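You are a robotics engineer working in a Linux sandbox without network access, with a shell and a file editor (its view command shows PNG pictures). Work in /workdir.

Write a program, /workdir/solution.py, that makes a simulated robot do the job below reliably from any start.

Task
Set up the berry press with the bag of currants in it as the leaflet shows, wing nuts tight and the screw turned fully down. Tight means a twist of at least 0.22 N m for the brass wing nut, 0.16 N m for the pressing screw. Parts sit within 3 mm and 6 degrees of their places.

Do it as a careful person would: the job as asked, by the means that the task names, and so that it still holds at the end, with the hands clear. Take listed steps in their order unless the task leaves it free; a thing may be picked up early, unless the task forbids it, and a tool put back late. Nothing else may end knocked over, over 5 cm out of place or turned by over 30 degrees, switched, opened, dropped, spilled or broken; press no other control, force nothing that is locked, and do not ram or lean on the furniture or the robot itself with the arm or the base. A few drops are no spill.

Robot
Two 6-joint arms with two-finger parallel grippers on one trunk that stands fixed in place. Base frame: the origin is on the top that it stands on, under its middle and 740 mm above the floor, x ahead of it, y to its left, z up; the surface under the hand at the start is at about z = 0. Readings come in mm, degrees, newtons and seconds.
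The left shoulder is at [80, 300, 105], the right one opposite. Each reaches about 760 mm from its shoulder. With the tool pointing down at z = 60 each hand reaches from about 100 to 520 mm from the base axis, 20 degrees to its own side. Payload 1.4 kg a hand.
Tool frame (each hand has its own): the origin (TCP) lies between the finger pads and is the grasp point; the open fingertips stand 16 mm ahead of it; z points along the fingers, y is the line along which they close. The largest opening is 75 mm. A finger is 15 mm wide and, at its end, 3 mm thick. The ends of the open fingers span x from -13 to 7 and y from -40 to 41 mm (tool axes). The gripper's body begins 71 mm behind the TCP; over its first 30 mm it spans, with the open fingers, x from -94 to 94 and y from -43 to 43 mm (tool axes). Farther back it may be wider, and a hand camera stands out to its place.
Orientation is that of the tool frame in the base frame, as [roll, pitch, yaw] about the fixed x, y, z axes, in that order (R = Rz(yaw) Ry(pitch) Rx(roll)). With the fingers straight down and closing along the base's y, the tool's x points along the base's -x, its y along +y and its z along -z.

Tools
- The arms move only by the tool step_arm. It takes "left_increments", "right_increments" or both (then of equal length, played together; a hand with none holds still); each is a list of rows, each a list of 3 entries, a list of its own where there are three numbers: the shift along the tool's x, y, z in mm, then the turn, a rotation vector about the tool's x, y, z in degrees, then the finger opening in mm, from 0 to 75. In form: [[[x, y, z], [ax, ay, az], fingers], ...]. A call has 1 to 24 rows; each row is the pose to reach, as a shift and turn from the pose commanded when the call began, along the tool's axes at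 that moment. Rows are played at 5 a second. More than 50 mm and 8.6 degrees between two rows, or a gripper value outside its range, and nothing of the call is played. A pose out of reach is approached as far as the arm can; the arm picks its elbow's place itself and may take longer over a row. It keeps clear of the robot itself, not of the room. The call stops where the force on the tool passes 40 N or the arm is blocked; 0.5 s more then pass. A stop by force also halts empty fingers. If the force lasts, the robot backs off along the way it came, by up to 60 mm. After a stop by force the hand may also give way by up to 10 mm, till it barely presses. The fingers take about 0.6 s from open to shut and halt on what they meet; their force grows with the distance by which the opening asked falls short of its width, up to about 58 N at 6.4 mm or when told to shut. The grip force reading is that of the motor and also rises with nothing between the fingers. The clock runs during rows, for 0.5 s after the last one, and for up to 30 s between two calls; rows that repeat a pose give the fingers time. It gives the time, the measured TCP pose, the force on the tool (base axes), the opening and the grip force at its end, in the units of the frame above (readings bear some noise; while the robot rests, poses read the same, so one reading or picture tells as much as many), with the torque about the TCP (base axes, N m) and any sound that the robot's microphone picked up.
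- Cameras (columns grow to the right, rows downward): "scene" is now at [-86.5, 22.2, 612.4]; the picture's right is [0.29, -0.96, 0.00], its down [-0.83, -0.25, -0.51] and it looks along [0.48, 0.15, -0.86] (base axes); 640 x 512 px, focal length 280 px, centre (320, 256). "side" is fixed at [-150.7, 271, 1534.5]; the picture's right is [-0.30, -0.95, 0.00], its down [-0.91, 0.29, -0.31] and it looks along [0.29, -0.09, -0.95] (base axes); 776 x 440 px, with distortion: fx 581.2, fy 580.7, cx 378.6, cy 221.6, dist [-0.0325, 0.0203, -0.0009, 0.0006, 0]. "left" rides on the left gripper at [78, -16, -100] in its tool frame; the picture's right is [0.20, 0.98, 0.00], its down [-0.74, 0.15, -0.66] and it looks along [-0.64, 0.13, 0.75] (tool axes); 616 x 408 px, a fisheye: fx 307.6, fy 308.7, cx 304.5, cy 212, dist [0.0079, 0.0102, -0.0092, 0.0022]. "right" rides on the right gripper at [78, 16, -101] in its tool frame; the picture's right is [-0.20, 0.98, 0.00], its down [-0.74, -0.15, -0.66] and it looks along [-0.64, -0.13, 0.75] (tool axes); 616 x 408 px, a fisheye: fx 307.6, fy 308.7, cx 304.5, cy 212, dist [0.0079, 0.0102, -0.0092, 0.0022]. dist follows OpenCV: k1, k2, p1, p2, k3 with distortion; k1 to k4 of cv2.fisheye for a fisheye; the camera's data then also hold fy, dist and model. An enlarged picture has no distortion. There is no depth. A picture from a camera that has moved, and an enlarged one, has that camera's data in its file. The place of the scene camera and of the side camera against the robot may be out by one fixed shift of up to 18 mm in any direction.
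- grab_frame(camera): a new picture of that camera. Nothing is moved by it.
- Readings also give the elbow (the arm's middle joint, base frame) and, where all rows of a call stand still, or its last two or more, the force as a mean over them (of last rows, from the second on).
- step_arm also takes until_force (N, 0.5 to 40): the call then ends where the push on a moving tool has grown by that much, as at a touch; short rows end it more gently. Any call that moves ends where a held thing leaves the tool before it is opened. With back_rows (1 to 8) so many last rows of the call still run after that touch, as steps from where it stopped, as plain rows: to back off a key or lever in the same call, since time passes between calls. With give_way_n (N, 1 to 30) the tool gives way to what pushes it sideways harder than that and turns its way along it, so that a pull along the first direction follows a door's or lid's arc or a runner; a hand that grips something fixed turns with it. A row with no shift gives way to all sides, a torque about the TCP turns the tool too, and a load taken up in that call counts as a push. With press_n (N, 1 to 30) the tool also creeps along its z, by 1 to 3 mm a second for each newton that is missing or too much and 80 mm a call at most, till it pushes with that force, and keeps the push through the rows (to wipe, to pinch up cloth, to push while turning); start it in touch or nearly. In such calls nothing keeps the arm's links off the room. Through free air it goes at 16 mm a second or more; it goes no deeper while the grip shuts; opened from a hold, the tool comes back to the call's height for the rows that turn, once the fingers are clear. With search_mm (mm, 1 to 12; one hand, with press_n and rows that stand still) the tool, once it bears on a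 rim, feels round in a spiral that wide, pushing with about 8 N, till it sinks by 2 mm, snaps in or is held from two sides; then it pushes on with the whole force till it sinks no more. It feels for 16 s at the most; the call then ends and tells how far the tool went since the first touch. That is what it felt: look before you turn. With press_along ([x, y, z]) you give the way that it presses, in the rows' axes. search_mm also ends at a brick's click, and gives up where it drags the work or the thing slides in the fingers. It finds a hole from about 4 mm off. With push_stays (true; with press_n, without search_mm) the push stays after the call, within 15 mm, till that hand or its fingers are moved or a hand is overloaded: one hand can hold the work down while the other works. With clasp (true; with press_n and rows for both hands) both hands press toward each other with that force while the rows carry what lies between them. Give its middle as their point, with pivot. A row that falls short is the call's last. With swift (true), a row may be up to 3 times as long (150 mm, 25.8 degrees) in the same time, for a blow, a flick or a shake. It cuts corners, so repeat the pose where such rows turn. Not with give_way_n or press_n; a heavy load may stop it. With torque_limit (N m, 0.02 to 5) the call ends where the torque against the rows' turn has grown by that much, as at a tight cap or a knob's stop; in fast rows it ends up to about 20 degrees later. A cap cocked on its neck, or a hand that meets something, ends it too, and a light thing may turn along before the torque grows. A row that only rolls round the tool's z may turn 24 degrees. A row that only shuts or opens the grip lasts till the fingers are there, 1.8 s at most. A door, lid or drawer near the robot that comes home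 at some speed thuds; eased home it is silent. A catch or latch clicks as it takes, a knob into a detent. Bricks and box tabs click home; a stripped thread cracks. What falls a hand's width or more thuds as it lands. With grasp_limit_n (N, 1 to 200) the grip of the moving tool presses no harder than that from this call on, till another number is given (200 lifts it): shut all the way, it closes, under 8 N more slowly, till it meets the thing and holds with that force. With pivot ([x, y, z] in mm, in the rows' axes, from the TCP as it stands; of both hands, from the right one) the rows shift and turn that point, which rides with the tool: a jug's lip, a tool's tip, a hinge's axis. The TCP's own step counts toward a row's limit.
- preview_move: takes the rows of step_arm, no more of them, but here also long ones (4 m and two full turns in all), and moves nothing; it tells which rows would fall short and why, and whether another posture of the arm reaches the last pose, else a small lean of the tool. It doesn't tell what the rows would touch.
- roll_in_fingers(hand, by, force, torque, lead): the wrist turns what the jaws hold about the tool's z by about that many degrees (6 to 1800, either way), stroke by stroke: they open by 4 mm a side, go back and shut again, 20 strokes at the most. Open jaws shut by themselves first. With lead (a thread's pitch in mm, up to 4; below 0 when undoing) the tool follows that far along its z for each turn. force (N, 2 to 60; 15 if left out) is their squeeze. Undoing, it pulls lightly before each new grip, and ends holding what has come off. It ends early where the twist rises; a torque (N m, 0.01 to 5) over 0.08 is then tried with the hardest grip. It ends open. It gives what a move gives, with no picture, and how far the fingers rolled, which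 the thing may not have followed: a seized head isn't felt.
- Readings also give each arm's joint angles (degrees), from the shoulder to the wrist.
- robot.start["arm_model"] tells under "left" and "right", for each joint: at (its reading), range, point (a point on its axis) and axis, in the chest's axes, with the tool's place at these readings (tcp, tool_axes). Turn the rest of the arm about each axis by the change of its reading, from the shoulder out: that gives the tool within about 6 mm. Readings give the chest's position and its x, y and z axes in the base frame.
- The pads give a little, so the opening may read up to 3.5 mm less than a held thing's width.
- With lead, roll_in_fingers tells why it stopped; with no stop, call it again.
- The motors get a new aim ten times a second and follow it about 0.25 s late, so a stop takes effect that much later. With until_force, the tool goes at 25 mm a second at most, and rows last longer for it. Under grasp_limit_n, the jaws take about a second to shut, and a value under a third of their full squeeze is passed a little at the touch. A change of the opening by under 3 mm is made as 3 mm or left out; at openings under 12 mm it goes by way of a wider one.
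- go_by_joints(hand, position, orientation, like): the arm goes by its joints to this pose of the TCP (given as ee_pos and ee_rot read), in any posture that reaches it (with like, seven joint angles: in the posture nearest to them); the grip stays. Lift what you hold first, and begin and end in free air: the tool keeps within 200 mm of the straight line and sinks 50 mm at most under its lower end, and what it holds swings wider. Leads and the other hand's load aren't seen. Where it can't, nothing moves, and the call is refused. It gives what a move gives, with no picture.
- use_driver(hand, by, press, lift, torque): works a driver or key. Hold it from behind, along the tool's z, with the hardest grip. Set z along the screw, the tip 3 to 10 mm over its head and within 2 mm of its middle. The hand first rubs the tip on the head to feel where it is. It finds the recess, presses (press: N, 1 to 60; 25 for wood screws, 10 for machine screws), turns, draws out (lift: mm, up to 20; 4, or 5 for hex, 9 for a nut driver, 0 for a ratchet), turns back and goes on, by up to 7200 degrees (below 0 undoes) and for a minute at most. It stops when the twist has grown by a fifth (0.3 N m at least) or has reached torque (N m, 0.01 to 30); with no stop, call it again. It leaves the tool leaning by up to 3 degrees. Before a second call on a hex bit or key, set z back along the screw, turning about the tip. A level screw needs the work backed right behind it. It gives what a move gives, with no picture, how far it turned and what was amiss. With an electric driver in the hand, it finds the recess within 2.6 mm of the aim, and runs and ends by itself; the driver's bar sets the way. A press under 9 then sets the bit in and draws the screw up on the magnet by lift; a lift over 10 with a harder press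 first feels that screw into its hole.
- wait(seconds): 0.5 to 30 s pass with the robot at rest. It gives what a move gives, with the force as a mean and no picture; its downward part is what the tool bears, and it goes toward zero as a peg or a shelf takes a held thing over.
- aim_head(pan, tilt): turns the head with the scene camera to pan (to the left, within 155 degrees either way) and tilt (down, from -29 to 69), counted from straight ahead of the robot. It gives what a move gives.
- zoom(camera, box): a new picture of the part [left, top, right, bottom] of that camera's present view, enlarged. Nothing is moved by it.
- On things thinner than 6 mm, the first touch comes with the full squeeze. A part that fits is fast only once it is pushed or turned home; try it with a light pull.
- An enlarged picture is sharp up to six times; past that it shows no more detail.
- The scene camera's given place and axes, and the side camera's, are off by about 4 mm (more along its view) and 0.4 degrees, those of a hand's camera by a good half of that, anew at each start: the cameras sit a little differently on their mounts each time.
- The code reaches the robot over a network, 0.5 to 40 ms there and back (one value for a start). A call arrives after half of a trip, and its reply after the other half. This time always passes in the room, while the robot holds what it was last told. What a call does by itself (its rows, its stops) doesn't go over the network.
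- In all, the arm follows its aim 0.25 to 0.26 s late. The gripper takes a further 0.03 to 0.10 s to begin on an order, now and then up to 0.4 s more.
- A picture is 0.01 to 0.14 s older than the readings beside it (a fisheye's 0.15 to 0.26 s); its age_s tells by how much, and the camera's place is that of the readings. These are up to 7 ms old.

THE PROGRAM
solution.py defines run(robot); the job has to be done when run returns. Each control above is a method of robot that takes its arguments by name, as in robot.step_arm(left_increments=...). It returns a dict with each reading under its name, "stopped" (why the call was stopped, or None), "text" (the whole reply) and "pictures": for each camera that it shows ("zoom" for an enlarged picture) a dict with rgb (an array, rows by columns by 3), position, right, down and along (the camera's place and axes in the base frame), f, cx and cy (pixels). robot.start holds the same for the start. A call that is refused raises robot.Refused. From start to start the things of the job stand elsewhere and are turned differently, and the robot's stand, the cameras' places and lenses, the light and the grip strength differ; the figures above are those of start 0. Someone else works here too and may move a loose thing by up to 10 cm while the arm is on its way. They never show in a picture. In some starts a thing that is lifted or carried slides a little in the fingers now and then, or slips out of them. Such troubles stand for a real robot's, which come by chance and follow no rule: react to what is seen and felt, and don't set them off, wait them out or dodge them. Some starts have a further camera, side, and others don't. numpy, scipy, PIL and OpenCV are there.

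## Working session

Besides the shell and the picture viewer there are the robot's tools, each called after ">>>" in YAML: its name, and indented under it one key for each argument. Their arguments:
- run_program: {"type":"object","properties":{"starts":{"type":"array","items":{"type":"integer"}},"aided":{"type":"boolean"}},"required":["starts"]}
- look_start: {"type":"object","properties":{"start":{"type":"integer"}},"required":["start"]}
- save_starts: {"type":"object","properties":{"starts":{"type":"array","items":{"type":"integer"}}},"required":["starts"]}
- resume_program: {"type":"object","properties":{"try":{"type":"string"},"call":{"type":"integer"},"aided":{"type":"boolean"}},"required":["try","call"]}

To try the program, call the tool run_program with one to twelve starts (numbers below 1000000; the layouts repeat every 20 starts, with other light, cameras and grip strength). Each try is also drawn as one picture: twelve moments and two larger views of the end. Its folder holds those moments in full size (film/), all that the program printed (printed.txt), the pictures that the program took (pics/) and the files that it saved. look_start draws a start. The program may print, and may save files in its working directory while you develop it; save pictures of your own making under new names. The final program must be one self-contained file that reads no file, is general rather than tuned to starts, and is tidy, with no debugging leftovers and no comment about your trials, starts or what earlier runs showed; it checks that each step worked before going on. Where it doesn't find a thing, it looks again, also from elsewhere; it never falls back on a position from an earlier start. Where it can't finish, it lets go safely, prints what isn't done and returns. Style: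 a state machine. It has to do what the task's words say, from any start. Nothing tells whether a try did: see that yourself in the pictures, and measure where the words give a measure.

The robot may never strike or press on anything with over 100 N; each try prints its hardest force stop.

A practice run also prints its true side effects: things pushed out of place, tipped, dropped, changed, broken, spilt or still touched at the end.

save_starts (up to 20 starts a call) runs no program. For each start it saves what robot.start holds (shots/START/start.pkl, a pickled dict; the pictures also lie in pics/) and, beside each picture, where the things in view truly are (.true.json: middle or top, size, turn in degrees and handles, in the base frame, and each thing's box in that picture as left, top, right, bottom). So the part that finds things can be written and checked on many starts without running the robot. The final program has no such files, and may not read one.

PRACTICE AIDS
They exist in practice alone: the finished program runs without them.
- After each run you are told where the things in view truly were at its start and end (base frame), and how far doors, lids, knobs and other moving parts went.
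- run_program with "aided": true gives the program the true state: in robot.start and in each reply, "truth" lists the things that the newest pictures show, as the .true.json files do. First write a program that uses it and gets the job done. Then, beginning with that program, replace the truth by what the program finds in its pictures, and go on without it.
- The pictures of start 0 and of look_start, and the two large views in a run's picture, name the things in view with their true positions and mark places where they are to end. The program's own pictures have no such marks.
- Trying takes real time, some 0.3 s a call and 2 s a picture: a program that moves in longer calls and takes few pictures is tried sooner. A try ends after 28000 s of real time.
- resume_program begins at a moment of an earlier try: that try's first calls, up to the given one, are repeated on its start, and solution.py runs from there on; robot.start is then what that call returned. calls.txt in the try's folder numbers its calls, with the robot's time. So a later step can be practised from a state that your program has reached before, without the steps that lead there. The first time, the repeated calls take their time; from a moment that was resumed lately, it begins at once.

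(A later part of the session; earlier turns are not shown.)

```bash
cd /workdir/dev; cat src/f_rig.py src/h_places.py; sed -n 95,231p src/b_shapes.py
```

```text
# ---------------------------------------------------------------------------------- the robot

ROW_SHIFT, ROW_TURN, ROWS_PER_CALL, ROWS_PER_SECOND = 48, 8.3, 24, 5


class Rig:
    """The robot's controls. It keeps each tool's commanded pose, its aim, and gives the readings to the belief."""

    def __init__(self, robot, belief):
        self.robot, self.belief = robot, belief
        self.reply, self.read, self.gap = None, {}, {}
        self.asked_gap = dict.fromkeys(SIDE, WIDE_OPEN)
        self.take(robot.start)
        self.aim = dict(self.read)
        self.view = Picture("scene", robot.start["pictures"]["scene"])

    def take(self, reply):
        self.reply = reply
        for hand in SIDE:
            pose = shift(*reply[hand + "_ee_pos"])
            pose[:3, :3] = Rotation.from_euler("xyz", reply[hand + "_ee_rot"], degrees=True).as_matrix()
            self.read[hand], self.gap[hand] = pose, reply[hand + "_finger_gap"]
            joints = solve(shoulder(hand), pose)
            if np.isfinite(joints).all():
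                self.belief.moved(hand, joints)
        return reply

    def force(self, hand):
        return np.array(self.reply[hand + "_ft_force"])

    def play(self, hand, ends, limits=(ROW_SHIFT, ROW_TURN), **options):
        """Command tool poses, given as the readings would give them. Returns why it stopped, or None."""
        if not np.isfinite(ends).all():
            raise Trouble("a pose is out of reach")
        poses = [self.aim[hand]]
        for end in ends:
            step = untwist(inv(poses[-1]) @ end)
            count = int((norm(step.reshape(2, 3)) / limits).max()) + 1
            poses += list(poses[-1] @ twist(np.linspace(0, 1, count + 1)[1:, None] * step))
        for first in range(1, len(poses), ROWS_PER_CALL):
            some = np.array(poses[first:first + ROWS_PER_CALL])
            rows = [[row[:3], row[3:], float(self.asked_gap[hand])] for row in untwist(inv(self.aim[hand]) @ some).tolist()]
            try:
                self.take(self.robot.step_arm(**{hand + "_increments": rows}, **options))
            except self.robot.Refused as refusal:
                raise Trouble(f"a move was refused: {refusal}") from refusal
            lost = self.reply["stopped"] or "out of reach" in self.reply["text"]
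            self.aim[hand] = self.read[hand] if lost else some[-1]
            if self.reply["stopped"]:
                return self.reply["stopped"]
        return None

    def travel(self, hand, waypoints, strides):
        """Move through free air along straight lines in joint space, by so many mm a row."""
        self.aim[hand], poses = self.read[hand], []
        for (start, end), stride in zip(itertools.pairwise([self.belief.joints[hand], *waypoints]), strides):
            fine = links(shoulder(hand), np.linspace(start, end, 60))[-1]
            moves = untwist(inv(fine[:-1]) @ fine[1:])
            sizes = np.maximum(norm(moves[:, :3]) / stride, norm(moves[:, 3:]) / min(ROW_TURN, stride / 3))
            rows = np.r_[0, np.cumsum(sizes + 1e-9)]
            shares = np.interp(np.linspace(0, rows[-1], int(1.05 * rows[-1]) + 2)[1:], rows, np.linspace(0, 1, 60))
            poses += list(links(shoulder(hand), start + shares[:, None] * (end - start))[-1])
        stopped = self.play(hand, poses + poses[-1:])
        if stopped:
            raise Trouble(f"the {hand} arm was stopped: {stopped}")
        self.settle(hand)

    def go(self, hand, joints, above_all=False):
        """Move to these joint readings by a way that is clear for the arm and for what it holds."""
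        held = self.belief.held_by(hand)
        load = apply(self.belief.relative(held, hand), kind_of(held).shape.cloud(7)) if held else None
        gap = self.gap[hand] if held else self.asked_gap[hand]
        route = Room(self.belief, hand, above_all=above_all).route(joints, gap, load) if joint_room(joints) > 0 else None
        if route is None:
            raise Trouble(f"there is no clear way for the {hand} arm")
        out, across, back = route
        self.travel(hand, out + across + back, [13] * len(out) + [30 if held else ROW_SHIFT] * len(across) + [13] * len(back))

    def parked(self, hand):
        return norm(self.belief.joints[hand] - park_joints(hand)) < 10

    def park(self, hand):
        if not self.parked(hand):
            self.go(hand, park_joints(hand), True)

    def readings_for(self, hand, tools):
        return links(shoulder(hand), self.belief.joints_for(hand, tools))[-1]

    def offset(self, hand):
        """Where the tool truly is, less where it is read to be."""
        return self.belief.pose(hand)[:3, 3] - self.read[hand][:3, 3]

    def settle(self, hand, trust=0.45):
        """In free air, where the tool rests shows where its command aims, but for the scatter of friction."""
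        error = untwist(inv(self.aim[hand]) @ self.read[hand])
        self.aim[hand] = self.aim[hand] @ twist(np.interp(norm(error[:3]), (1, 4), (trust, 0.85)) * error)

    def line(self, hand, ends, speed, **options):
        """Move the aim in straight lines to one pose or several. Returns why it stopped, or None."""
        return self.play(hand, np.reshape(ends, (-1, 4, 4)).repeat(2, 0), (speed / ROWS_PER_SECOND, 5), **options)

    def glide(self, hand, tool, speed=60, hop=0):
        """Bring the tool to a pose close by, through free air.

        Coming down on it from a hop leaves the joints' friction as it is on the further way down.
        """
        stopped = self.line(hand, self.readings_for(hand, shift(z=[hop, 0] if hop else [0]) @ tool), speed)
        if stopped:
            raise Trouble(f"the {hand} arm was stopped: {stopped}")
        self.settle(hand, 0.85 if hop else 0.55)

    def nudge(self, hand, offset, speed=30, **options):
        """Shift the aim, whatever the tool touches. Returns why it stopped, or None."""
        return self.line(hand, shift(*offset) @ self.aim[hand], speed, **options)

    def feel(self, hand):
        """Bear down on the rim that the load stands on, and feel round for the hole."""
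        self.relax(hand)
        self.play(hand, [self.aim[hand]] * 4, press_n=6, search_mm=3, press_along=(-self.aim[hand][2, :3]).tolist())
        self.aim[hand] = self.read[hand]

    def relax(self, hand):
        """Stop pushing: take the aim back to where the tool is."""
        if norm(self.aim[hand][:3, 3] - self.read[hand][:3, 3]) > 1.5:
            self.line(hand, self.read[hand], 30)

    def grip(self, hand, gap, rows=1, **options):
        self.asked_gap[hand] = gap
        self.play(hand, [self.aim[hand]] * rows, **options)
        return self.gap[hand]

    def pause(self, seconds):
        self.take(self.robot.wait(seconds=seconds))

    def picture(self, camera):
        return Picture(camera, self.robot.grab_frame(camera=camera)["pictures"][camera])

    def close_up(self, point, radius):
        """An enlarged picture of the scene camera round a point. The head turns there if need be."""
        def frame():
            centre = apply(inv(self.belief.eye(self.view)), [point])[0]
            pixels = self.view.project(centre + radius * np.vstack([np.eye(3), -np.eye(3)]))
            return pixels.min(0), pixels.max(0)

        if not self.view.shows(np.array(frame()), 0).all():
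            ray = np.array(point) - (0, 0, self.view.stated[2, 3])
            pan, tilt = np.degrees([np.arctan2(ray[1], ray[0] + 80), np.arctan2(-ray[2], norm(ray[:2]) + 80)])
            self.take(self.robot.aim_head(pan=float(pan), tilt=float(min(tilt, 66))))
            self.view = self.picture("scene")
        low, high = frame()
        size = self.view.size * np.clip(((high - low) / self.view.size).max(), 1 / 6, 1)
        corner = np.clip((low + high - size) / 2, 0, self.view.size - size)
        reply = self.robot.zoom(camera="scene", box=[*corner.tolist(), *(corner + size).tolist()])
        return Picture("scene", reply["pictures"]["zoom"])


# ---------------------------------------------------------------------------------- the leaflet

GRID_SEAT, HALF_SEAT = RECESS_FLOOR + 0.2, TRAY_FLOOR + 1
PIN_SEAT = HALF_SEAT + TOP_LUG - PIN_SHAFT
BAG_SEAT = GRID_SEAT + GRID_HEIGHT
DISC_SEAT = BAG_SEAT + 53
NUT_START, NUT_SEAT, NUT_PITCH = 168.6, POST_SHOULDER + YOKE_EYE, 1.75
SCREW_START, SCREW_SEAT, SCREW_PITCH = 156.3, DISC_SEAT + 27.5, 6


@dataclass(frozen=True)
class Stop:
    """A point on a part's way, given from its seat. It is steered there to a tolerance, or with none, pushed there.

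    A push ends at so much force, and aims beyond the stop where the part has to bear firmly on its seat.
    """
    up: float
    tolerance: float = 0
    aside: float = 0
    guided: bool = True
    hop: float = 0
    speed: float = 25
    force: float = 14
    beyond: float = 0

    @property
    def offset(self):
        return shift(0, self.aside, self.up)


@dataclass(frozen=True, eq=False)
class Step:
    """A step of the leaflet: where a part is put, in the press's axes, and the way by which it comes there.

    At guided stops the part lines up with those of the guiding steps, in the given shares of their twist.
    A threaded part is then turned down by its travel.
    """
    title: str
    seat: np.ndarray
    way: tuple
    guides: tuple = ()
    shares: tuple = (1, 1, 0, 0, 0, 1)
    travel: float = 0

    @property
    def kind(self):
        return self.title.split()[-1]

    @property
    def seats(self):
        """The seat in each of the turns that it allows."""
        return self.seat @ (turn(Z, np.arange(0, 360, 15)) if self.travel else symmetries(KINDS[self.kind]))


BASKET = ("left half", "right half")
PIN_WAY = (Stop(80), Stop(66, 0.8, hop=6), *(Stop(up, speed=10, force=8) for up in (57, 47, 32, 21, 11)),
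           Stop(4, 1.2, guided=False))
NUT_WAY = (Stop(23), Stop(11.5, 0.9, hop=6), Stop(1))
STEPS = (
    Step("grid", shift(z=GRID_SEAT), (Stop(36), Stop(9.5, 1, hop=6), Stop(0.5))),
    Step("left half", shift(z=HALF_SEAT) @ turn(Z, 90), (Stop(32, 0, 7), Stop(13, 2.5, 3), Stop(0.8, 1)),
         ("grid",), (0.6, 0, 0, 0, 0, 0)),
    Step("right half", shift(z=HALF_SEAT) @ turn(Z, -90),
         (Stop(74, 0, -14), Stop(62, 2, -19.5), Stop(30, 2.5, -19.5), Stop(3, 2.5, -19), Stop(0.5, 1.3, -18),
          Stop(0.5, 1.1, -0.3)), ("left half",), (0.8, 0.5, 1, 0, 0, 0.6)),
    Step("front pin", shift(-LUG_SPACING, 0, PIN_SEAT), PIN_WAY, BASKET),
    Step("back pin", shift(LUG_SPACING, 0, PIN_SEAT), PIN_WAY, BASKET),
    Step("bag", shift(z=BAG_SEAT), (Stop(100), Stop(86, 2.5), Stop(40), Stop(8), Stop(2, 0.8))),
    Step("disc", shift(z=DISC_SEAT), (Stop(48), Stop(32, 0.9, hop=6), Stop(22), Stop(1, guided=False)), BASKET),
    Step("yoke", shift(z=POST_SHOULDER), (Stop(48), Stop(36, 0.8, hop=6), Stop(25), Stop(0.5))),
    Step("left nut", shift(0, POST_SPACING, NUT_START), NUT_WAY, travel=NUT_START - NUT_SEAT),
    Step("right nut", shift(0, -POST_SPACING, NUT_START), NUT_WAY, travel=NUT_START - NUT_SEAT),
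    Step("screw", shift(z=SCREW_START), (Stop(22), Stop(10, 1.2, hop=6), Stop(0, beyond=2.5)), ("yoke",),
         travel=SCREW_START - SCREW_SEAT),
)
              tube(82.9, 86.8, 32.3, 50.4, sides=52, arc=(-170.1, 170.1)),
              box((-115, -80), (-16.6, 16.6), (32.6, 35.1))]
    for side in (1, -1):
        solids += [box((-115, -82.9), (14.2 * side, 16.6 * side), (35.1, 47.3)),
                   lathe([(0, 9.7), (12.8, 9.7), (12.8, 41.3), (8.8, 41.3), (8.8, POST_SHOULDER), (5.8, POST_SHOULDER),
                          (5.8, POST_TOP), (0, POST_TOP)], shift(0, side * POST_SPACING))]
        solids += [tube(0, 3.3, 9.6, 10.6, shift(x, side * 108), 12) for x in (46, -46)]
    return solids


def grid_solids():
    slats = [box((x - 5.3, x + 5.3), (-length, length), (0.2, GRID_HEIGHT - 0.2))
             for x, length in ((0, 45), (29, 33.4), (-29, 33.4))]
    return [tube(42.7, 51.4, 0, GRID_HEIGHT, sides=48)] + slats


def half_solids():
    solids = [box((53, 59.4), (-9.6, 9.6), (0, HALF_HEIGHT), turn(Z, STAVE * (k - 3.5))) for k in range(8)]
    for band in (24, 60.1):
        solids.append(tube(60, 61.7, band, band + 19.1, sides=24, arc=(-88.8, 88.8)))
        for side, lug in ((-1, band - 0.2), (1, band + 10)):
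            solids += [tube(5.2, 7.9, lug, lug + 9.1, shift(0, side * LUG_SPACING), 16),
                       box((5.9, 8.8), (side * 60, side * 69.7), (lug + 0.1, lug + 9))]
    return solids


def yoke_solids():
    solids = [tube(8.5, 16.9, 0, YOKE_HUB, sides=32)]
    for end in turn(Z, [0, 180]):
        solids += [tube(6.4, 13.9, 0, YOKE_EYE, end @ shift(0, POST_SPACING), 32),
                   box((-8.4, 8.4), (12.9, 90), (0.1, 13.5), end)]
    return solids


def nut_solids():
    wing = [(x, y, z) for x, z in ((9, 0.5), (20.9, 11.9), (20.5, 19.5), (15.3, 22), (9, 11.5)) for y in (-2.2, 2.2)]
    return [tube(6.1, 10.5, 0, 12)] + [hull(wing, end) for end in turn(Z, [0, 180])]


def screw_solids():
    return [lathe([(0, 0), (5.3, 0), (6.7, 1.4), (6.7, 68.1), (11.9, 68.1), (11.9, 86), (0, 86)]),
            tube(0, 5.9, -52.4, 52.4, shift(z=BAR_HEIGHT) @ turn(Y, 90)),
            ball(8.2, shift(52.4, 0, BAR_HEIGHT)), ball(8.2, shift(-52.4, 0, BAR_HEIGHT))]


def holder_solids():
    holes = [tube(0, radius, -0.2, 0.1, shift(*hole[:2, 3], HOLDER_TOP))
             for radius, hole in ((8.5, SCREW_HOLE), (4.35, PIN_HOLES[0]), (4.35, PIN_HOLES[1]))]
    return [box((-41.7, 41.7), (-54.7, 54.7), (0, HOLDER_TOP))] + holes


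def foot_solids():
    outline = [(sx * x, sy * y, z) for x, y in ((35.2, 93.5), (29, 99.7))
               for sx in (1, -1) for sy in (1, -1) for z in (-0.1, 0)]
    return [hull(outline)] + [tube(0, 2.8, -0.05, 0.05, shift(x, y), 12) for x in (20, -20) for y in (50, 90, -50, -90)]


@cache
def gripper_shape(gap):
    """The fingers and the gripper's body, a little larger than they are."""
    finger = [(12, -1, 18), (-9, -1, 18), (11, 5, 18), (-9, 5, 18), (11, 22, -42), (-55, 24, -42), (-64, -1, -45),
              (11, -1, -68), (11, 31, -68), (-70, 31, -68), (-70, -1, -68)]
    return Shape([hull((np.array(finger) + (0, gap / 2, 0)) * (1, side, 1)) for side in (1, -1)]
                 + [box((-90, 16), (-65, 65), (-100, -64))])


COLOURS = ("green", "purple", "brass", "dark", "steel", "pale")


@dataclass(frozen=True, eq=False)
class Kind:
    """A sort of thing: its shape, its colour and the turn that leaves it the same (0: any).

    Its rests are the turns in which it can lie on the table, from the usual one to the most upset.
    Its likenesses are the turns about its axis in which it can be mistaken for itself.
    Above the height of its head it is of brass. Tilted by more than the most tilt, it is the same as tilted less.
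    """
    shape: Shape
    colour: str
    period: int
    rests: tuple = (HERE,)
    squeeze: float = 60
    clarity: float = 1
    likenesses: tuple = ()
    head: float = np.inf
    most_tilt: float = 180

    def colours(self, points):
        return np.where(points[..., 2] > self.head, COLOURS.index("brass"), COLOURS.index(self.colour or "dark"))

    def looks_like(self, other):
        return np.isin(self.colours(self.shape.corners), other.colours(other.shape.corners)).any()

    def lying(self, rotation, level=0):
        """The pose in which it lies on a level, turned so, with its middle over the origin."""
        x, y, _ = apply(rotation, [self.shape.centre])[0]
        return shift(-x, -y, level + self.shape.corners[:, 2].min() - apply(rotation, self.shape.corners)[:, 2].min()) @ rotation

    @cached_property
    def attitudes(self):
        """Turns that bring each side of it up, for when it leans on something."""
        step = np.clip(1100 / self.shape.radius, 12, 22)
        return [turn(X, tilt) @ turn(Z, spin) for tilt in np.linspace(0, self.most_tilt, int(self.most_tilt / step) + 1) for spin in
                np.linspace(0, self.period, int(self.period * np.sin(np.radians(tilt)) / step) + 1, endpoint=False)]


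NUT_ROLLS = (0, -20, 20)
KINDS = {
    "press": Kind(Shape(press_solids()), "green", 360, likenesses=(180,)),
    "grid": Kind(Shape(grid_solids()), None, 180, likenesses=(30, 60, 90, 120, 150), most_tilt=90),
    "half": Kind(Shape(half_solids()), "dark", 360, (HERE, turn(Y, 90), turn(Y, -90), turn(X, 180)),
                 likenesses=tuple(STAVE * k for k in (-3, -2, -1, 1, 2, 3))),
    "pin": Kind(Shape([lathe([(0, 0), (3.5, 0), (3.5, PIN_SHAFT), (7.4, PIN_SHAFT), (7.4, 80.5), (6, 82), (0, 82)])]),
                "steel", 0, (turn(X, 86.4),), head=PIN_SHAFT),
    "bag": Kind(Shape([lathe([(0, 0), (44.9, 0), (46, 10), (46, 47.8), (7.2, 55.8), (9.2, 73), (0, 73)], sides=48)]),
                "purple", 0, (HERE, turn(X, 90)), squeeze=20, clarity=0.8),
    "disc": Kind(Shape([lathe([(0, 0), (51.4, 0), (51.4, 6.1), (18.1, 6.1), (18.1, 28), (0, 28)], sides=48)]),
                 "green", 0),
    "yoke": Kind(Shape(yoke_solids()), "green", 180),
    "nut": Kind(Shape(nut_solids()), "brass", 180, (HERE, *turn(X, 90) @ turn(Z, NUT_ROLLS), turn(X, 130), turn(X, 180))),
    "screw": Kind(Shape(screw_solids()), "steel", 180, (turn(X, 85.6),), clarity=0.85),
    "holder": Kind(Shape(holder_solids()), None, 360, likenesses=(180,)),
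    "foot": Kind(Shape(foot_solids()), "steel", 180),
    "leaflet": Kind(Shape([hull([(x, y, z) for x, z in ((0, 0), (3, 0), (140, 265), (143, 264)) for y in (-210, 210)])]),
                    "pale", 360),
    "basin": Kind(Shape([lathe([(0, 0), (58, 0), (80, 20), (95, 50), (105, 86), (0, 86)], sides=40)]), "pale", 0),
}
MAST = Shape([tube(0, 50, 0, 15), hull([(x - z * 0.29, y, z) for x in (-28, 28) for y in (-28, 28) for z in (0, 480)])])
TRUNK = Shape([tube(0, 45, 60, 350)])
PARTS = ("half 1", "half 2", "bag", "disc", "yoke", "grid", "screw", "nut 1", "nut 2", "pin 1", "pin 2")
THINGS = ("press", "holder", *PARTS)


def kind_of(name):
    """Things are named by their kind, and with a number where there are two."""
    return KINDS[name.split()[0]]
```

```bash
cd /workdir/dev; cat lg; ls /workdir/runs | tail -8; ls /workdir/runs/038*; grep -nE "FORCED|discover|Trouble|== (audit|approach|set_aside|shove)" /workdir/runs/038*/53*/log.txt 2>/dev/null | tail -40 | cut -c1-200
```

```text
#!/bin/bash
# lg run from to [grep -v pattern]
awk -v a=$2 -v b=$3 '{n=substr($1,2)+0} n>=a && n<=b' /workdir/runs/$1/log.txt | grep -vE "${4:-ZZZZ}" | sed 's/> step_arm />/; s/  */ /g; s/| -*0.0 -*0.0 -*0.0 g/g/; s/stopped in row/STOP/; s/the force on the tool changed by as much as was asked.*/force/; s/ | on [a-z]* [-0-9. ]*|/ |/' | cut -c1-${W:-200}
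036_start69
037_start0
038_start50
038_start51
038_start52
038_start53
038_start54
038_start55
/workdir/runs/038_start50:
calls.txt
film
film.png
kp
log.txt
ov
pics
printed.txt
solution.py
st

/workdir/runs/038_start51:
calls.txt
film
film.png
kp
log.txt
ov
pics
printed.txt
solution.py
st

/workdir/runs/038_start52:
calls.txt
film
film.png
kp
log.txt
ov
pics
printed.txt
solution.py
st

/workdir/runs/038_start53:
calls.txt
film
film.png
kp
log.txt
ov
pics
printed.txt
solution.py
st

/workdir/runs/038_start54:
calls.txt
film
film.png
kp
log.txt
ov
pics
printed.txt
solution.py
st

/workdir/runs/038_start55:
calls.txt
film
film.png
kp
log.txt
ov
pics
printed.txt
solution.py
st
```

```bash
cd /workdir/dev; cat src/x_dev.py 2>/dev/null || cat x_dev.py
```

```text
# ======================= development hooks
import pickle as _pk, time as _tm, glob as _gl, os as _os, sys as _sys, types as _ty, traceback as _tb, json as _js
np.set_printoptions(precision=1,suppress=True,linewidth=200)
_CFG=_js.load(open('/workdir/dev/cfg.json'))
_LOG=open('log.txt','w',buffering=1); _S={'n':0,'t':0.,'pic':0}
def log(*a): print(f"[{_S['n']} {_S['t']:.0f}]",*a,file=_LOG)
def _f(v): return ' '.join(f'{x:.1f}' for x in v)
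class _Proxy:
    def __init__(s,r): s._r=r; s.start=r.start; s.Refused=r.Refused
    def __getattr__(s,k):
        def call(**a):
            if k=='step_arm' and _S.get('drop') is not None:
                key=[x for x in a if x.endswith('increments')][0]; rows=a[key]
                if _S['drop']>=len(rows): _S['drop']-=len(rows)
                else:
                    n=_S.pop('drop'); rows=(rows+[rows[-1]]*3)[:n+3]; rows=[[r[0],r[1],(_S['open'] if i>=n else 0.)] for i,r in enumerate(rows)][:24]
                    s._r.step_arm(**{key:rows}); r=s._r.step_arm(**{key:[[[0,0,0],[0,0,0],_S['open']]]*2+[[[0,0,0],[0,0,0],0.]]*4}); _S['n']+=2; _S['t']=r['time']
                    r['stopped']='forced: held thing left'; log('  > FORCED DROP @',_f(r[key.split('_')[0]+'_ee_pos']),'gap',r[key.split('_')[0]+'_finger_gap']); return r
            r=getattr(s._r,k)(**a); _S['n']+=1
            _S['t']=r.get('time',_S['t'])
            if r.get('truth'): _S['truth']=r['truth']
            if k not in('grab_frame','zoom','aim_head'):
                h=a.get('hand') or ('left' if 'left_increments' in a else 'right'); rows=a.get(h+'_increments')
                opt=' '.join(f'{x}={np.round(y,2) if not isinstance(y,str) else y}' for x,y in a.items() if not x.endswith('increments'))
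                extra=[l for l in r['text'].split('\n') if l and not l.startswith(('left_','right_','time','chest','head','left joints allow','right joints allow'))]
                log('  >',k,h[0],(f'{len(rows)}r {_f(rows[-1][0])} | {_f(rows[-1][1])} g{rows[-1][2]:.0f}' if rows else ''),opt or '','@',_f(r[h+'_ee_pos']),'F',_f(r[h+'_ft_force']),'M',' '.join(f'{x:.2f}' for x in r[h+'_moment']),'gap',r[h+'_finger_gap'],r[h+'_grasp_force'],(r['stopped'] or '')[:130],' / '.join(l for l in extra if not l.startswith(('stopped in','stops so far')))[:300])
            return r
        return call
def _draw(eyes,pic,name,tag):
    b=eyes.belief; im=pic.rgb.copy()
    if name in b.places:
        T=inv(b.eye(pic))@b.pose(name); f=Fit(pic,kind_of(name).shape,T,np.zeros((6,6)),eyes.cover(pic,[name]))
        for u,v in f.trace(T)[1].round().astype(int): im[v,u]=(0,255,255)
    _os.makedirs('ov',exist_ok=True); cv2.imwrite(f"ov/{_S['n']:04d}_{name.replace(' ','')}_{tag}.jpg",im[:,:,::-1],[1,92])
_m0,_ab0,_id0=Eyes.match,Eyes.absorb,Eyes.identify
def _match(s,p,n):
    r=_m0(s,p,n); _S['m']=r; return r
def _absorb(s,*m): _S['m']=m; return _ab0(s,*m)
def _seer(f0):
    def _measure(s,p,n,*a,**k):
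        ok=f0(s,p,n,*a,**k); f,pose=_S['m'][:2]; b=s.belief; par=b.places[n].parent
        c=shift(*kind_of(n).shape.centre)
        log('    see',p.camera[0],n,'OK' if ok else 'NO',f'q{f.quality:.2f} n{f.points} inn {_f(untwist(inv(pose@c)@f.pose@c))}' if f else '',f'| on {par} {_f(b.value(n))}',f"| press {_f(untwist(b.relative(n,'press')))}" if 'press' in b.places and n!='press' and norm(b.relative(n,'press')[:2,3])<125 else f'| at {_f(b.pose(n)[:3,3])}')
        if _CFG.get('draw') and (n not in('press',) or not ok or _CFG['draw']>1): _draw(s,p,n,'ok' if ok else 'no')
        return ok
    return _measure
def _identify(s,n,v):
    _id0(s,n,v); log('    identify',n,(f"q{_S['m'][0].quality:.2f} " if _S['m'][0] else '')+_f(s.belief.middle(n)) if n in s.belief.places else 'NO')
_sift0,_disc0,_tint0=Eyes.sift,Eyes.discover,Eyes.tint
def _sift(s,n,g):
    r=_sift0(s,n,g)
    if _S.get('disc') and g: log('      sift',' | '.join(f"{x.score:.2f}{'L' if x.leaning else ''} q{x.quality:.2f} t{tilt_of(x.pose):.0f} {' '.join(f'{v:.0f}' for v in apply(x.pose,[kind_of(n).shape.centre])[0])}" for x in sorted(g,key=lambda x:-x.score-x.quality)[:4]))
    return r
def _discover(s,n,p,pt):
    _S['disc']=1; t=_tm.time()
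    if _CFG.get('keepd',1):
        _os.makedirs('kp',exist_ok=True)
        q=Picture.__new__(Picture); q.__dict__.update({k:x for k,x in p.__dict__.items() if k not in('image','edges','light','colours')})
        with open(f"kp/d{_S['n']:04d}.pkl",'wb') as f: _P(f).dump((s.belief,dict(s.rig.gap),q,n,pt))
    ok=_disc0(s,n,p,pt); _S['disc']=0; log('    discover',p.camera[0],n,_f(pt),f"FOUND {_f(s.belief.middle(n))} tilt {tilt_of(s.belief.pose(n)):.0f}" if ok else 'NO',f'{_tm.time()-t:.0f}s'); _draw(s,p,n,'disc'); return ok
def _tint(s,p,n):
    t=_tint0(s,p,n); log('      tint',n,f'{t:.2f}'); return t
Eyes.sift,Eyes.discover,Eyes.tint=_sift,_discover,_tint
_ho0=Belief.hand_on
def _hand_on(s,name,parent,*a):
    _ho0(s,name,parent,*a); _S.pop('drop',None); j=_S['job']; dropped=j.__dict__.setdefault('dropped',set())
    if parent in SIDE and j.way is not CORRECTION and j.title not in dropped and _CFG.get('drops'):
        rg=np.random.default_rng([_S['start'],len(j.done),_CFG.get('seed',0)]); dropped.add(j.title)
        if rg.random()<_CFG['drops'].get(j.kind,0): _S['drop']=int(rg.integers(*_CFG.get('droprows',(3,30)))); _S['open']=float(min(j.move.grasp.width+22,75))
Belief.hand_on=_hand_on
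if _CFG.get('noturn'):
    def _skip(s): s.done[s.title]=s.name; return s.plan
    Job.prepare_nut=Job.prepare_screw=_skip
Eyes.match,Eyes.absorb,Eyes.identify,Eyes.measure,Eyes.follow=_match,_absorb,_identify,_seer(Eyes.measure),_seer(Eyes.follow)
class _P(_pk.Pickler):
    def persistent_id(s,o):
        if isinstance(o,_Proxy): return 'robot'
        if isinstance(o,type) and globals().get(o.__name__) is o and o.__module__==__name__: return 'c:'+o.__name__
class _U(_pk.Unpickler):
    def persistent_load(s,i): return s.robot if i=='robot' else globals()[i[2:]]
def _save(job,state):
    _os.makedirs('st',exist_ok=True); rig=job.rig; reply=rig.reply; rig.reply={k:v for k,v in reply.items() if k!='pictures'}
    view=rig.view; v=Picture.__new__(Picture); v.__dict__.update({k:x for k,x in view.__dict__.items() if k not in('image','edges','light','colours')}); v.rgb=None; rig.view=v
    with open(f"st/{_S['n']:04d}_{_S['t']:.2f}_{state}.pkl",'wb') as f: _P(f).dump(job)
    rig.reply,rig.view=reply,view
def _wrap_state(name):
    f0=getattr(Job,name)
    def f(s,*a):
        if not a:
            _S['job']=s
            if name=='release': _S.pop('drop',None)
            if _S.get('saved')!=_S['n'] and _sys._getframe(1).f_code.co_name=='run': _save(s,name); _S['saved']=_S['n']
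            m=s.move
            log('==',name,'|',s.step.title if s.step else 'END',s.name,(f'{m.hand} lean {m.grasp.lean} w{m.grasp.width} cost {m.cost:.1f} final {m.final}' if m and name=='approach' else ''),f'wall {_tm.time()-_S["w"]:.0f}')
            if name=='plan' and len(s.done)>=_CFG.get('stop',99): return None
        try: return f0(s,*a)
        except Trouble as e: log('!! Trouble',e); raise
    f.__name__=name; setattr(Job,name,f)
for _n in _CFG['states']:
    if hasattr(Job,_n): _wrap_state(_n)
_p0=Rig.picture
def _picture(s,c):
    p=_p0(s,c)
    if _CFG.get('keep') and c!='scene':
        _os.makedirs('kp',exist_ok=True)
        with open(f"kp/{_S['n']:04d}.pkl",'wb') as f: _P(f).dump((s.belief,dict(s.gap),p))
    return p
Rig.picture=_picture
def run(robot):
    _S['start']=int(_os.getcwd().split('_start')[-1].split('_')[0]); _S['w']=_tm.time(); r=_Proxy(robot); t=robot.start['time']; _S['t']=t
    try:
        if t<0.5: job=Job(r); job.run()
        else:
            start=_os.getcwd().split('_start')[-1].split('_')[0]; best=None
            for f in sorted(_gl.glob(f'/workdir/runs/*_start{start}/st/*.pkl')+_gl.glob(f'/workdir/runs/*_start{start}_*/st/*.pkl')):
                n,tt,state=_os.path.basename(f)[:-4].split('_',2)
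                if abs(float(tt)-t)<0.9 and int(n)==_CFG.get('call',int(n)):
                    u=_U(open(f,'rb')); u.robot=r; j=u.load()
                    d=sum(norm(j.rig.read[h][:3,3]-robot.start[h+'_ee_pos']) for h in SIDE if h+'_ee_pos' in robot.start)+abs(float(tt)-t)
                    if best is None or d<=best[0]: best=(d,f,j,int(n),state)
            d,f,job,_S['n'],state=best; log('resumed',f,d); state=_CFG.get('state') or state
            job.__dict__.setdefault('attempts',Counter()); job.belief.__dict__.setdefault('last_seen',{})
            for k,v in _CFG.get('set',{}).items(): job.__dict__.setdefault(k,eval(v))
            job.begin=getattr(job,state) if hasattr(job,state) else _ty.MethodType(globals()[state],job); b=job.begin; del job.begin
            Job.begin=lambda s:b(); job.run()
    except Exception as e: log(_tb.format_exc()); print(repr(e)[:200])
    log('FINAL',{k:_f(untwist(job.belief.relative(v,'press'))) for k,v in job.done.items()})
    print('done',len(job.done),dict(job.troubles),dict(job.corrections),f"sim {_S['t']:.0f} wall {_tm.time()-_S['w']:.0f} calls {_S['n']} rss {__import__('resource').getrusage(0).ru_maxrss>>10}")
```

```bash
cd /workdir/dev; grep -nE "FORCED|discover|Trouble|== (audit|approach|set_aside|shove)" ../runs/038_start53/log.txt | tail -32 | cut -d: -f2- | cut -c1-170
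```

```text
[502 722] == approach | yoke yoke right lean 32 w33.8 cost 2.3 final True wall 1016
[526 746] == approach | left nut nut 1 right lean 32 w21 cost 2.4 final True wall 1059
[538 766]   > FORCED DROP @ 456.2 -61.6 193.3 gap 0.0
[538 766] !! Trouble the right arm was stopped: forced: held thing left
[542 770]     discover r nut 1 467.0 -65.1 0.0 FOUND 583.6 -52.4 10.5 tilt 90 1s
[546 779] == audit | left nut nut 1  wall 1095
[548 789] == approach | left nut nut 2 left lean 32 w43 cost 3.0 final True wall 1103
[573 826] == approach | right nut nut 1 right lean 32 w39.46709007300815 cost 9.1 final True wall 1150
[591 847]   > FORCED DROP @ 448.0 -73.8 192.8 gap 0.0
[591 847] !! Trouble the right arm was stopped: forced: held thing left
[595 854]     discover r nut 1 456.7 -73.0 0.0 NO 0s
[598 860]     discover s nut 1 456.7 -73.0 0.0 FOUND 564.2 -26.1 8.8 tilt 130 1s
[604 874] == audit | right nut nut 1  wall 1198
[604 874] == shove | right nut nut 1  wall 1202
[616 911]     discover l nut 1 481.2 60.1 0.0 FOUND 488.9 60.0 8.8 tilt 130 1s
[620 919] == audit | right nut nut 1  wall 1245
[620 919] == approach | right nut nut 1 left lean -44 w42.0 cost 10.3 final False wall 1246
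[643 944] !! Trouble the nut does not go into its place
[652 950] !! Trouble the nut does not go into its place
[654 951] == set_aside | right nut nut 1  wall 1293
[660 960] !! Trouble the nut does not go into its place
[665 966] !! Trouble the left arm was stopped: stopped in row 6 (left hand): the force on the tool passed its limit at 42 N (the readings are from after the stop); the co
[670 971] !! Trouble the left arm was stopped: stopped in row 6 (left hand): the force on the tool passed its limit at 46 N (the readings are from after the stop); the co
[672 972] == set_aside | right nut nut 1  wall 1325
[677 977] !! Trouble the nut does not go into its place
[682 982] !! Trouble the left arm was stopped: stopped in row 6 (left hand): the force on the tool passed its limit at 48 N (the readings are from after the stop); the co
[687 987] !! Trouble the left arm was stopped: stopped in row 6 (left hand): the force on the tool passed its limit at 45 N (the readings are from after the stop); the co
[689 989] == set_aside | right nut nut 1  wall 1349
[692 992] !! Trouble the left arm was stopped: stopped in row 6 (left hand): the force on the tool passed its limit at 46 N (the readings are from after the stop); the co
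[692 992] == set_aside | right nut nut 1  wall 1354
[695 996] !! Trouble the left arm was stopped: stopped in row 5 (left hand): the force on the tool passed its limit at 48 N (the readings are from after the stop); the co
[695 996] !! Trouble the left arm was stopped: stopped in row 5 (left hand): the force on the tool passed its limit at 48 N (the readings are from after the stop); the co
```

```bash
cd /workdir/dev; grep -nE "FORCED|discover|Trouble|== (audit|approach|set_aside|shove)" ../runs/038_start55/log.txt | tail -40 | cut -d: -f2- | cut -c1-170
```

```text
[274 441]     discover s pin 1 179.6 -156.6 0.0 FOUND 199.1 -157.8 6.1 tilt 86 0s
[280 457] == audit | back pin pin 1  wall 610
[280 457] == approach | back pin pin 1 right lean 48 w14.8 cost 5.2 final True wall 611
[322 502] == approach | bag bag right lean 32 w17 cost 1.3 final True wall 687
[333 518]   > FORCED DROP @ 434.3 -28.0 256.4 gap 0.0
[333 518] !! Trouble the right arm was stopped: forced: held thing left
[337 524]     discover r bag 448.3 -28.1 0.0 FOUND 442.7 17.6 36.5 tilt 0 1s
[345 544] == audit | bag bag  wall 738
[347 552] == approach | bag bag right lean 24 w17 cost 0.9 final True wall 745
[372 584] == approach | disc disc right lean 16 w37 cost 0.7 final True wall 797
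[397 610] == approach | yoke yoke right lean 24 w33.8 cost 2.6 final True wall 842
[410 625]   > FORCED DROP @ 349.5 -149.3 219.6 gap 30.8
[410 625] !! Trouble the right arm was stopped: forced: held thing left
[425 638] == approach | left nut nut 1 right lean 24 w21 cost 1.9 final True wall 888
[436 651]   > FORCED DROP @ 536.4 -298.4 100.5 gap 0.0
[436 651] !! Trouble the right arm was stopped: forced: held thing left
[440 657]     discover r nut 1 534.0 -293.4 0.0 FOUND 503.5 -367.1 18.0 tilt 129 1s
[444 666] == audit | left nut nut 1  wall 921
[444 666] == approach | left nut nut 2 right lean 24 w21 cost 2.7 final True wall 923
[467 692] == approach | right nut nut 1 right lean -16 w42.0 cost 10.0 final False wall 964
[488 717] == approach | right nut nut 1 right lean 32 w39.46709007300815 cost 5.7 final True wall 1005
[495 726] !! Trouble the fingers shut to 0 mm, not on the nut
[505 745]     discover r nut 1 174.9 -54.1 0.0 FOUND 216.0 -21.1 10.5 tilt 90 1s
[509 754] == audit | right nut nut 1  wall 1044
[509 754] == approach | right nut nut 1 right lean -16 w39.46709007300815 cost 3.3 final True wall 1045
[536 785] !! Trouble the nut does not go into its place
[545 793] !! Trouble the nut does not go into its place
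[547 795] == set_aside | right nut nut 1  wall 1116
[552 802] !! Trouble the nut does not go into its place
[561 811] !! Trouble the nut does not go into its place
[570 818] !! Trouble the nut does not go into its place
[572 820] == set_aside | right nut nut 1  wall 1164
[579 826] !! Trouble the nut does not go into its place
[588 833] !! Trouble the nut does not go into its place
[597 840] !! Trouble the nut does not go into its place
[599 842] == set_aside | right nut nut 1  wall 1203
[606 848] !! Trouble the nut does not go into its place
[606 848] == set_aside | right nut nut 1  wall 1215
[613 854] !! Trouble the nut does not go into its place
[613 854] !! Trouble the nut does not go into its place
```

```bash
cd /workdir/dev; W=190 ./lg 038_start53 620 666 | head -70
```

```text
[620 919] see l nut 1 OK q0.68 n101 inn 1.5 1.2 -1.2 -2.4 0.2 -0.2 | at 483.0 53.7 15.8
[620 919] tint nut 1 0.73
[620 919] == audit | right nut nut 1 wall 1245
[620 919] == plan | right nut nut 1 wall 1245
[620 919] == approach | right nut nut 1 left lean -44 w42.0 cost 10.3 final False wall 1246
[621 924] >l 11r -31.1 -12.6 82.0 | 15.9 15.4 43.4 g56 @ 481.6 64.5 58.8 F -7.7 6.3 -2.1 M -0.08 0.02 -0.02 gap 56.1 0.1 
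[622 924] see l nut 1 OK q0.58 n152 inn -1.3 -2.5 -0.2 -1.6 0.9 -2.8 | at 483.3 51.9 15.8
[622 924] == grasp | right nut nut 1 wall 1250
[623 925] >l 4r -0.7 2.4 21.9 | 0.1 0.1 -1.8 g56 @ 483.5 63.9 35.8 F 3.0 -1.5 0.4 M 0.01 0.07 -0.05 gap 56.1 0.1 
[624 925] see l nut 1 OK q0.60 n171 inn 0.2 -0.6 1.4 -1.7 -0.7 0.1 | at 483.4 52.5 15.8
[625 926] >l 4r 0.8 0.8 17.4 | -0.2 0.1 0.2 g56 @ 484.9 64.0 19.7 F 0.2 -0.9 1.2 M 0.03 0.05 0.01 gap 56.1 0.0 
[626 926] see l nut 1 OK q0.62 n186 inn 0.5 -0.8 1.8 -5.6 0.6 1.2 | at 483.2 52.9 13.4
[627 928] >l 3r 0.2 -0.4 2.6 | 0.9 5.6 0.4 g56 @ 485.7 63.5 16.9 F -6.0 4.3 0.2 M -0.02 0.02 -0.04 gap 56.1 0.0 
[628 928] see l nut 1 OK q0.56 n190 inn 0.1 1.1 -2.2 0.9 -0.1 -1.9 | at 482.6 52.3 13.7
[629 929] >l 2r -1.1 -0.9 -1.1 | -0.8 -0.4 -0.8 g56 @ 484.9 63.2 17.1 F 6.1 -3.5 2.4 M -0.06 0.06 -0.03 gap 56.1 0.0 
[630 929] see l nut 1 OK q0.54 n191 inn -0.3 1.8 -0.9 1.2 -0.2 -0.1 | at 482.7 52.4 14.3
[631 930] >l 2r -0.1 -0.2 -1.3 | -0.2 -0.7 0.1 g56 @ 484.3 64.3 17.3 F 1.2 -1.9 -0.2 M -0.03 -0.07 -0.01 gap 56.1 0.1 
[632 930] see l nut 1 OK q0.59 n191 inn 0.3 1.4 0.4 2.5 -0.6 1.4 | at 482.9 52.7 14.6
[633 931] >l 3r 0.0 0.0 0.0 g0 grasp_limit_n=60 @ 484.2 64.0 18.0 F 0.3 0.9 -0.2 M 0.00 -0.04 0.01 gap 42.3 57.5 
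[634 932] >l 4r 2.9 0.3 -24.8 g0 @ 483.4 64.3 42.0 F -1.5 1.6 -1.1 M 0.01 -0.07 -0.01 gap 42.3 56.5 
[635 932] see l nut 1 OK q0.57 n174 inn 0.3 3.1 -0.7 2.1 1.1 2.1 | at 482.4 53.6 40.5
[635 932] == carry | right nut nut 1 wall 1264
[636 939] >l 24r -134.6 -349.2 -217.3 | -34.1 -8.8 40.8 g0 @ 99.5 114.8 237.7 F 0.2 -1.0 1.3 M 0.05 0.03 -0.07 gap 42.3 57.0 
[637 941] >l 12r -8.6 -137.2 151.8 | 21.2 31.4 19.1 g0 @ 71.8 148.7 39.5 F 0.9 0.2 -0.1 M 0.03 0.03 -0.03 gap 42.3 56.9 left hand out of reach, approached as far as the arm can: row 10 (row 
[638 941] see l nut 1 OK q0.76 n172 inn -0.2 3.0 -1.0 1.3 -1.5 -1.1 | at 68.8 139.1 42.1
[638 941] == fit | right nut nut 1 wall 1276
[639 942] >l 10r 20.2 -12.7 45.5 | 5.5 13.6 6.2 g0 @ 71.8 148.7 39.5 F 1.1 -1.1 0.5 M 0.04 0.02 -0.01 gap 42.3 56.9 left hand out of reach, approached as far as the arm can: row 1 (row 1: th
[640 942] see l nut 1 OK q0.77 n177 inn -0.1 0.8 -0.2 0.1 -0.5 -0.8 | at 68.8 139.2 42.6
[641 943] >l 10r 20.1 -12.8 45.9 | 5.9 13.8 6.1 g0 @ 71.8 148.7 39.5 F 1.6 -0.2 -0.2 M 0.03 0.05 0.00 gap 42.3 56.9 left hand out of reach, approached as far as the arm can: row 1 (row 1: th
[642 943] see l nut 1 OK q0.78 n175 inn -0.0 0.3 -0.1 -0.0 -0.4 -0.6 | at 68.8 139.2 42.7
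[643 944] >l 4r 0.0 0.0 0.0 | 0.1 0.0 -0.1 g0 @ 71.9 148.7 39.5 F 0.8 0.7 0.3 M 0.04 0.04 0.01 gap 42.3 56.7 
[643 944] !! Trouble the nut does not go into its place
[643 944] == recover | right nut nut 1 wall 1281
[644 944] see l nut 1 OK q0.80 n173 inn 0.1 0.0 -0.1 0.0 -0.4 -0.7 | at 68.8 139.3 42.8
[645 946] >l 4r 7.9 2.8 -12.4 g0 @ 71.1 148.3 52.8 F -0.6 -0.7 -2.0 M 0.00 0.04 -0.02 gap 42.3 57.6 
[645 946] == carry | right nut nut 1 wall 1284
[646 947] >l 6r 26.5 -11.1 37.7 | 6.2 13.9 6.1 g0 @ 102.4 152.4 55.7 F -0.4 -0.2 0.5 M 0.01 0.08 -0.01 gap 42.3 57.7 left hand out of reach, approached as far as the arm can: row 3 (row 3: t
[647 947] see l nut 1 OK q0.79 n175 inn 0.1 0.1 0.1 -0.0 0.0 -0.4 | at 98.7 142.0 58.3
[647 947] == fit | right nut nut 1 wall 1286
[648 948] >l 9r -23.1 -13.0 39.9 | 3.3 2.8 4.6 g0 @ 102.4 152.5 55.7 F -0.3 0.1 0.6 M -0.01 0.03 -0.03 gap 42.3 56.6 left hand out of reach, approached as far as the arm can: row 1 (row 1: t
[649 948] see l nut 1 OK q0.79 n175 inn -0.0 -0.0 -0.0 -0.0 -0.1 -0.3 | at 98.7 142.1 58.3
[650 948] >l 9r -23.2 -12.9 39.9 | 3.4 2.8 4.6 g0 @ 102.4 152.5 55.7 F 0.8 -0.4 0.9 M 0.00 0.05 0.04 gap 42.3 57.3 left hand out of reach, approached as far as the arm can: row 1 (row 1: the
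[651 948] see l nut 1 OK q0.79 n175 inn 0.1 -0.0 0.0 0.1 -0.0 -0.2 | at 98.7 142.1 58.3
[652 950] >l 4r -0.0 0.1 0.0 | -0.0 -0.1 -0.0 g0 @ 102.8 152.6 56.6 F -0.7 0.7 -2.0 M 0.01 0.05 0.03 gap 42.3 56.6 
[652 950] !! Trouble the nut does not go into its place
[652 950] == recover | right nut nut 1 wall 1291
[653 950] see l nut 1 OK q0.80 n175 inn 0.0 0.0 0.1 -0.0 -0.2 -0.4 | at 99.2 142.2 59.2
[654 951] >l 4r 10.3 2.0 -10.8 g0 @ 102.8 152.9 72.3 F 0.4 -0.5 -2.5 M 0.01 0.08 -0.03 gap 42.3 57.0 
[654 951] == set_aside | right nut nut 1 wall 1293
[654 951] == carry | right nut nut 1 wall 1293
[655 957] >l 24r 56.6 -41.1 101.9 | 46.2 6.9 -37.7 g0 @ 209.4 201.2 34.5 F -0.3 2.8 0.6 M -0.03 0.08 0.02 gap 42.3 57.2 
[656 957] >l 1r -0.0 0.0 0.0 g0 @ 209.6 201.3 34.5 F 0.3 1.1 0.0 M -0.04 0.03 0.04 gap 42.3 57.5 
[657 957] see l nut 1 OK q0.76 n173 inn 0.3 -1.4 0.8 -1.1 1.2 0.9 | at 215.0 190.8 35.2
[657 957] == fit | right nut nut 1 wall 1302
[658 959] >l 5r -17.3 -0.7 15.4 | -0.4 -0.7 0.8 g0 @ 210.8 203.4 30.4 F 2.0 -14.1 34.8 M -3.28 2.27 1.31 gap 42.3 57.2 
[659 959] see l nut 1 OK q0.73 n175 inn 0.0 -0.2 -0.2 0.3 0.8 1.0 | at 216.1 192.5 30.8
[660 960] >l 4r 3.9 0.0 -6.2 | 0.5 -2.0 -1.3 g0 @ 211.7 201.8 30.5 F -0.9 -6.1 12.4 M -1.39 0.65 0.03 gap 42.3 56.8 
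[660 960] !! Trouble the nut does not go into its place
[660 960] == recover | right nut nut 1 wall 1306
[661 960] see l nut 1 OK q0.75 n172 inn 0.2 -0.7 -0.1 -0.2 0.3 0.4 | at 216.9 191.0 30.4
[662 962] >l 4r 10.8 0.4 -10.4 g0 @ 210.0 198.3 34.0 F -0.4 0.4 -2.3 M 0.01 -0.05 0.00 gap 42.3 56.8 
[662 962] == carry | right nut nut 1 wall 1309
[663 963] >l 5r 2.9 -1.6 0.5 | -0.3 1.7 1.5 g0 @ 208.5 202.5 35.6 F 0.3 1.2 0.4 M 0.01 -0.01 0.03 gap 42.3 56.9 
[664 963] see l nut 1 OK q0.73 n176 inn -0.0 1.6 0.1 0.2 0.1 1.5 | at 213.7 191.9 36.7
[664 963] == fit | right nut nut 1 wall 1312
[665 966] >l 6r -18.4 -0.1 17.0 | -0.4 0.4 -0.3 g0 @ 208.6 204.4 35.8 F 0.2 -0.7 5.2 M -0.74 0.17 -0.11 gap 42.3 57.3 STOP 6 (left hand): the force on the tool passed its limit at 42 N (the 
[665 966] !! Trouble the left arm was stopped: STOP 6 (left hand): the force on the tool passed its limit at 42 N (the readings are from after the stop); the commanded pose is now the measur
[665 966] == recover | right nut nut 1 wall 1314
[666 966] see l nut 1 OK q0.72 n173 inn 0.2 0.6 -0.3 -0.1 0.1 1.1 | at 213.7 193.4 36.7
```

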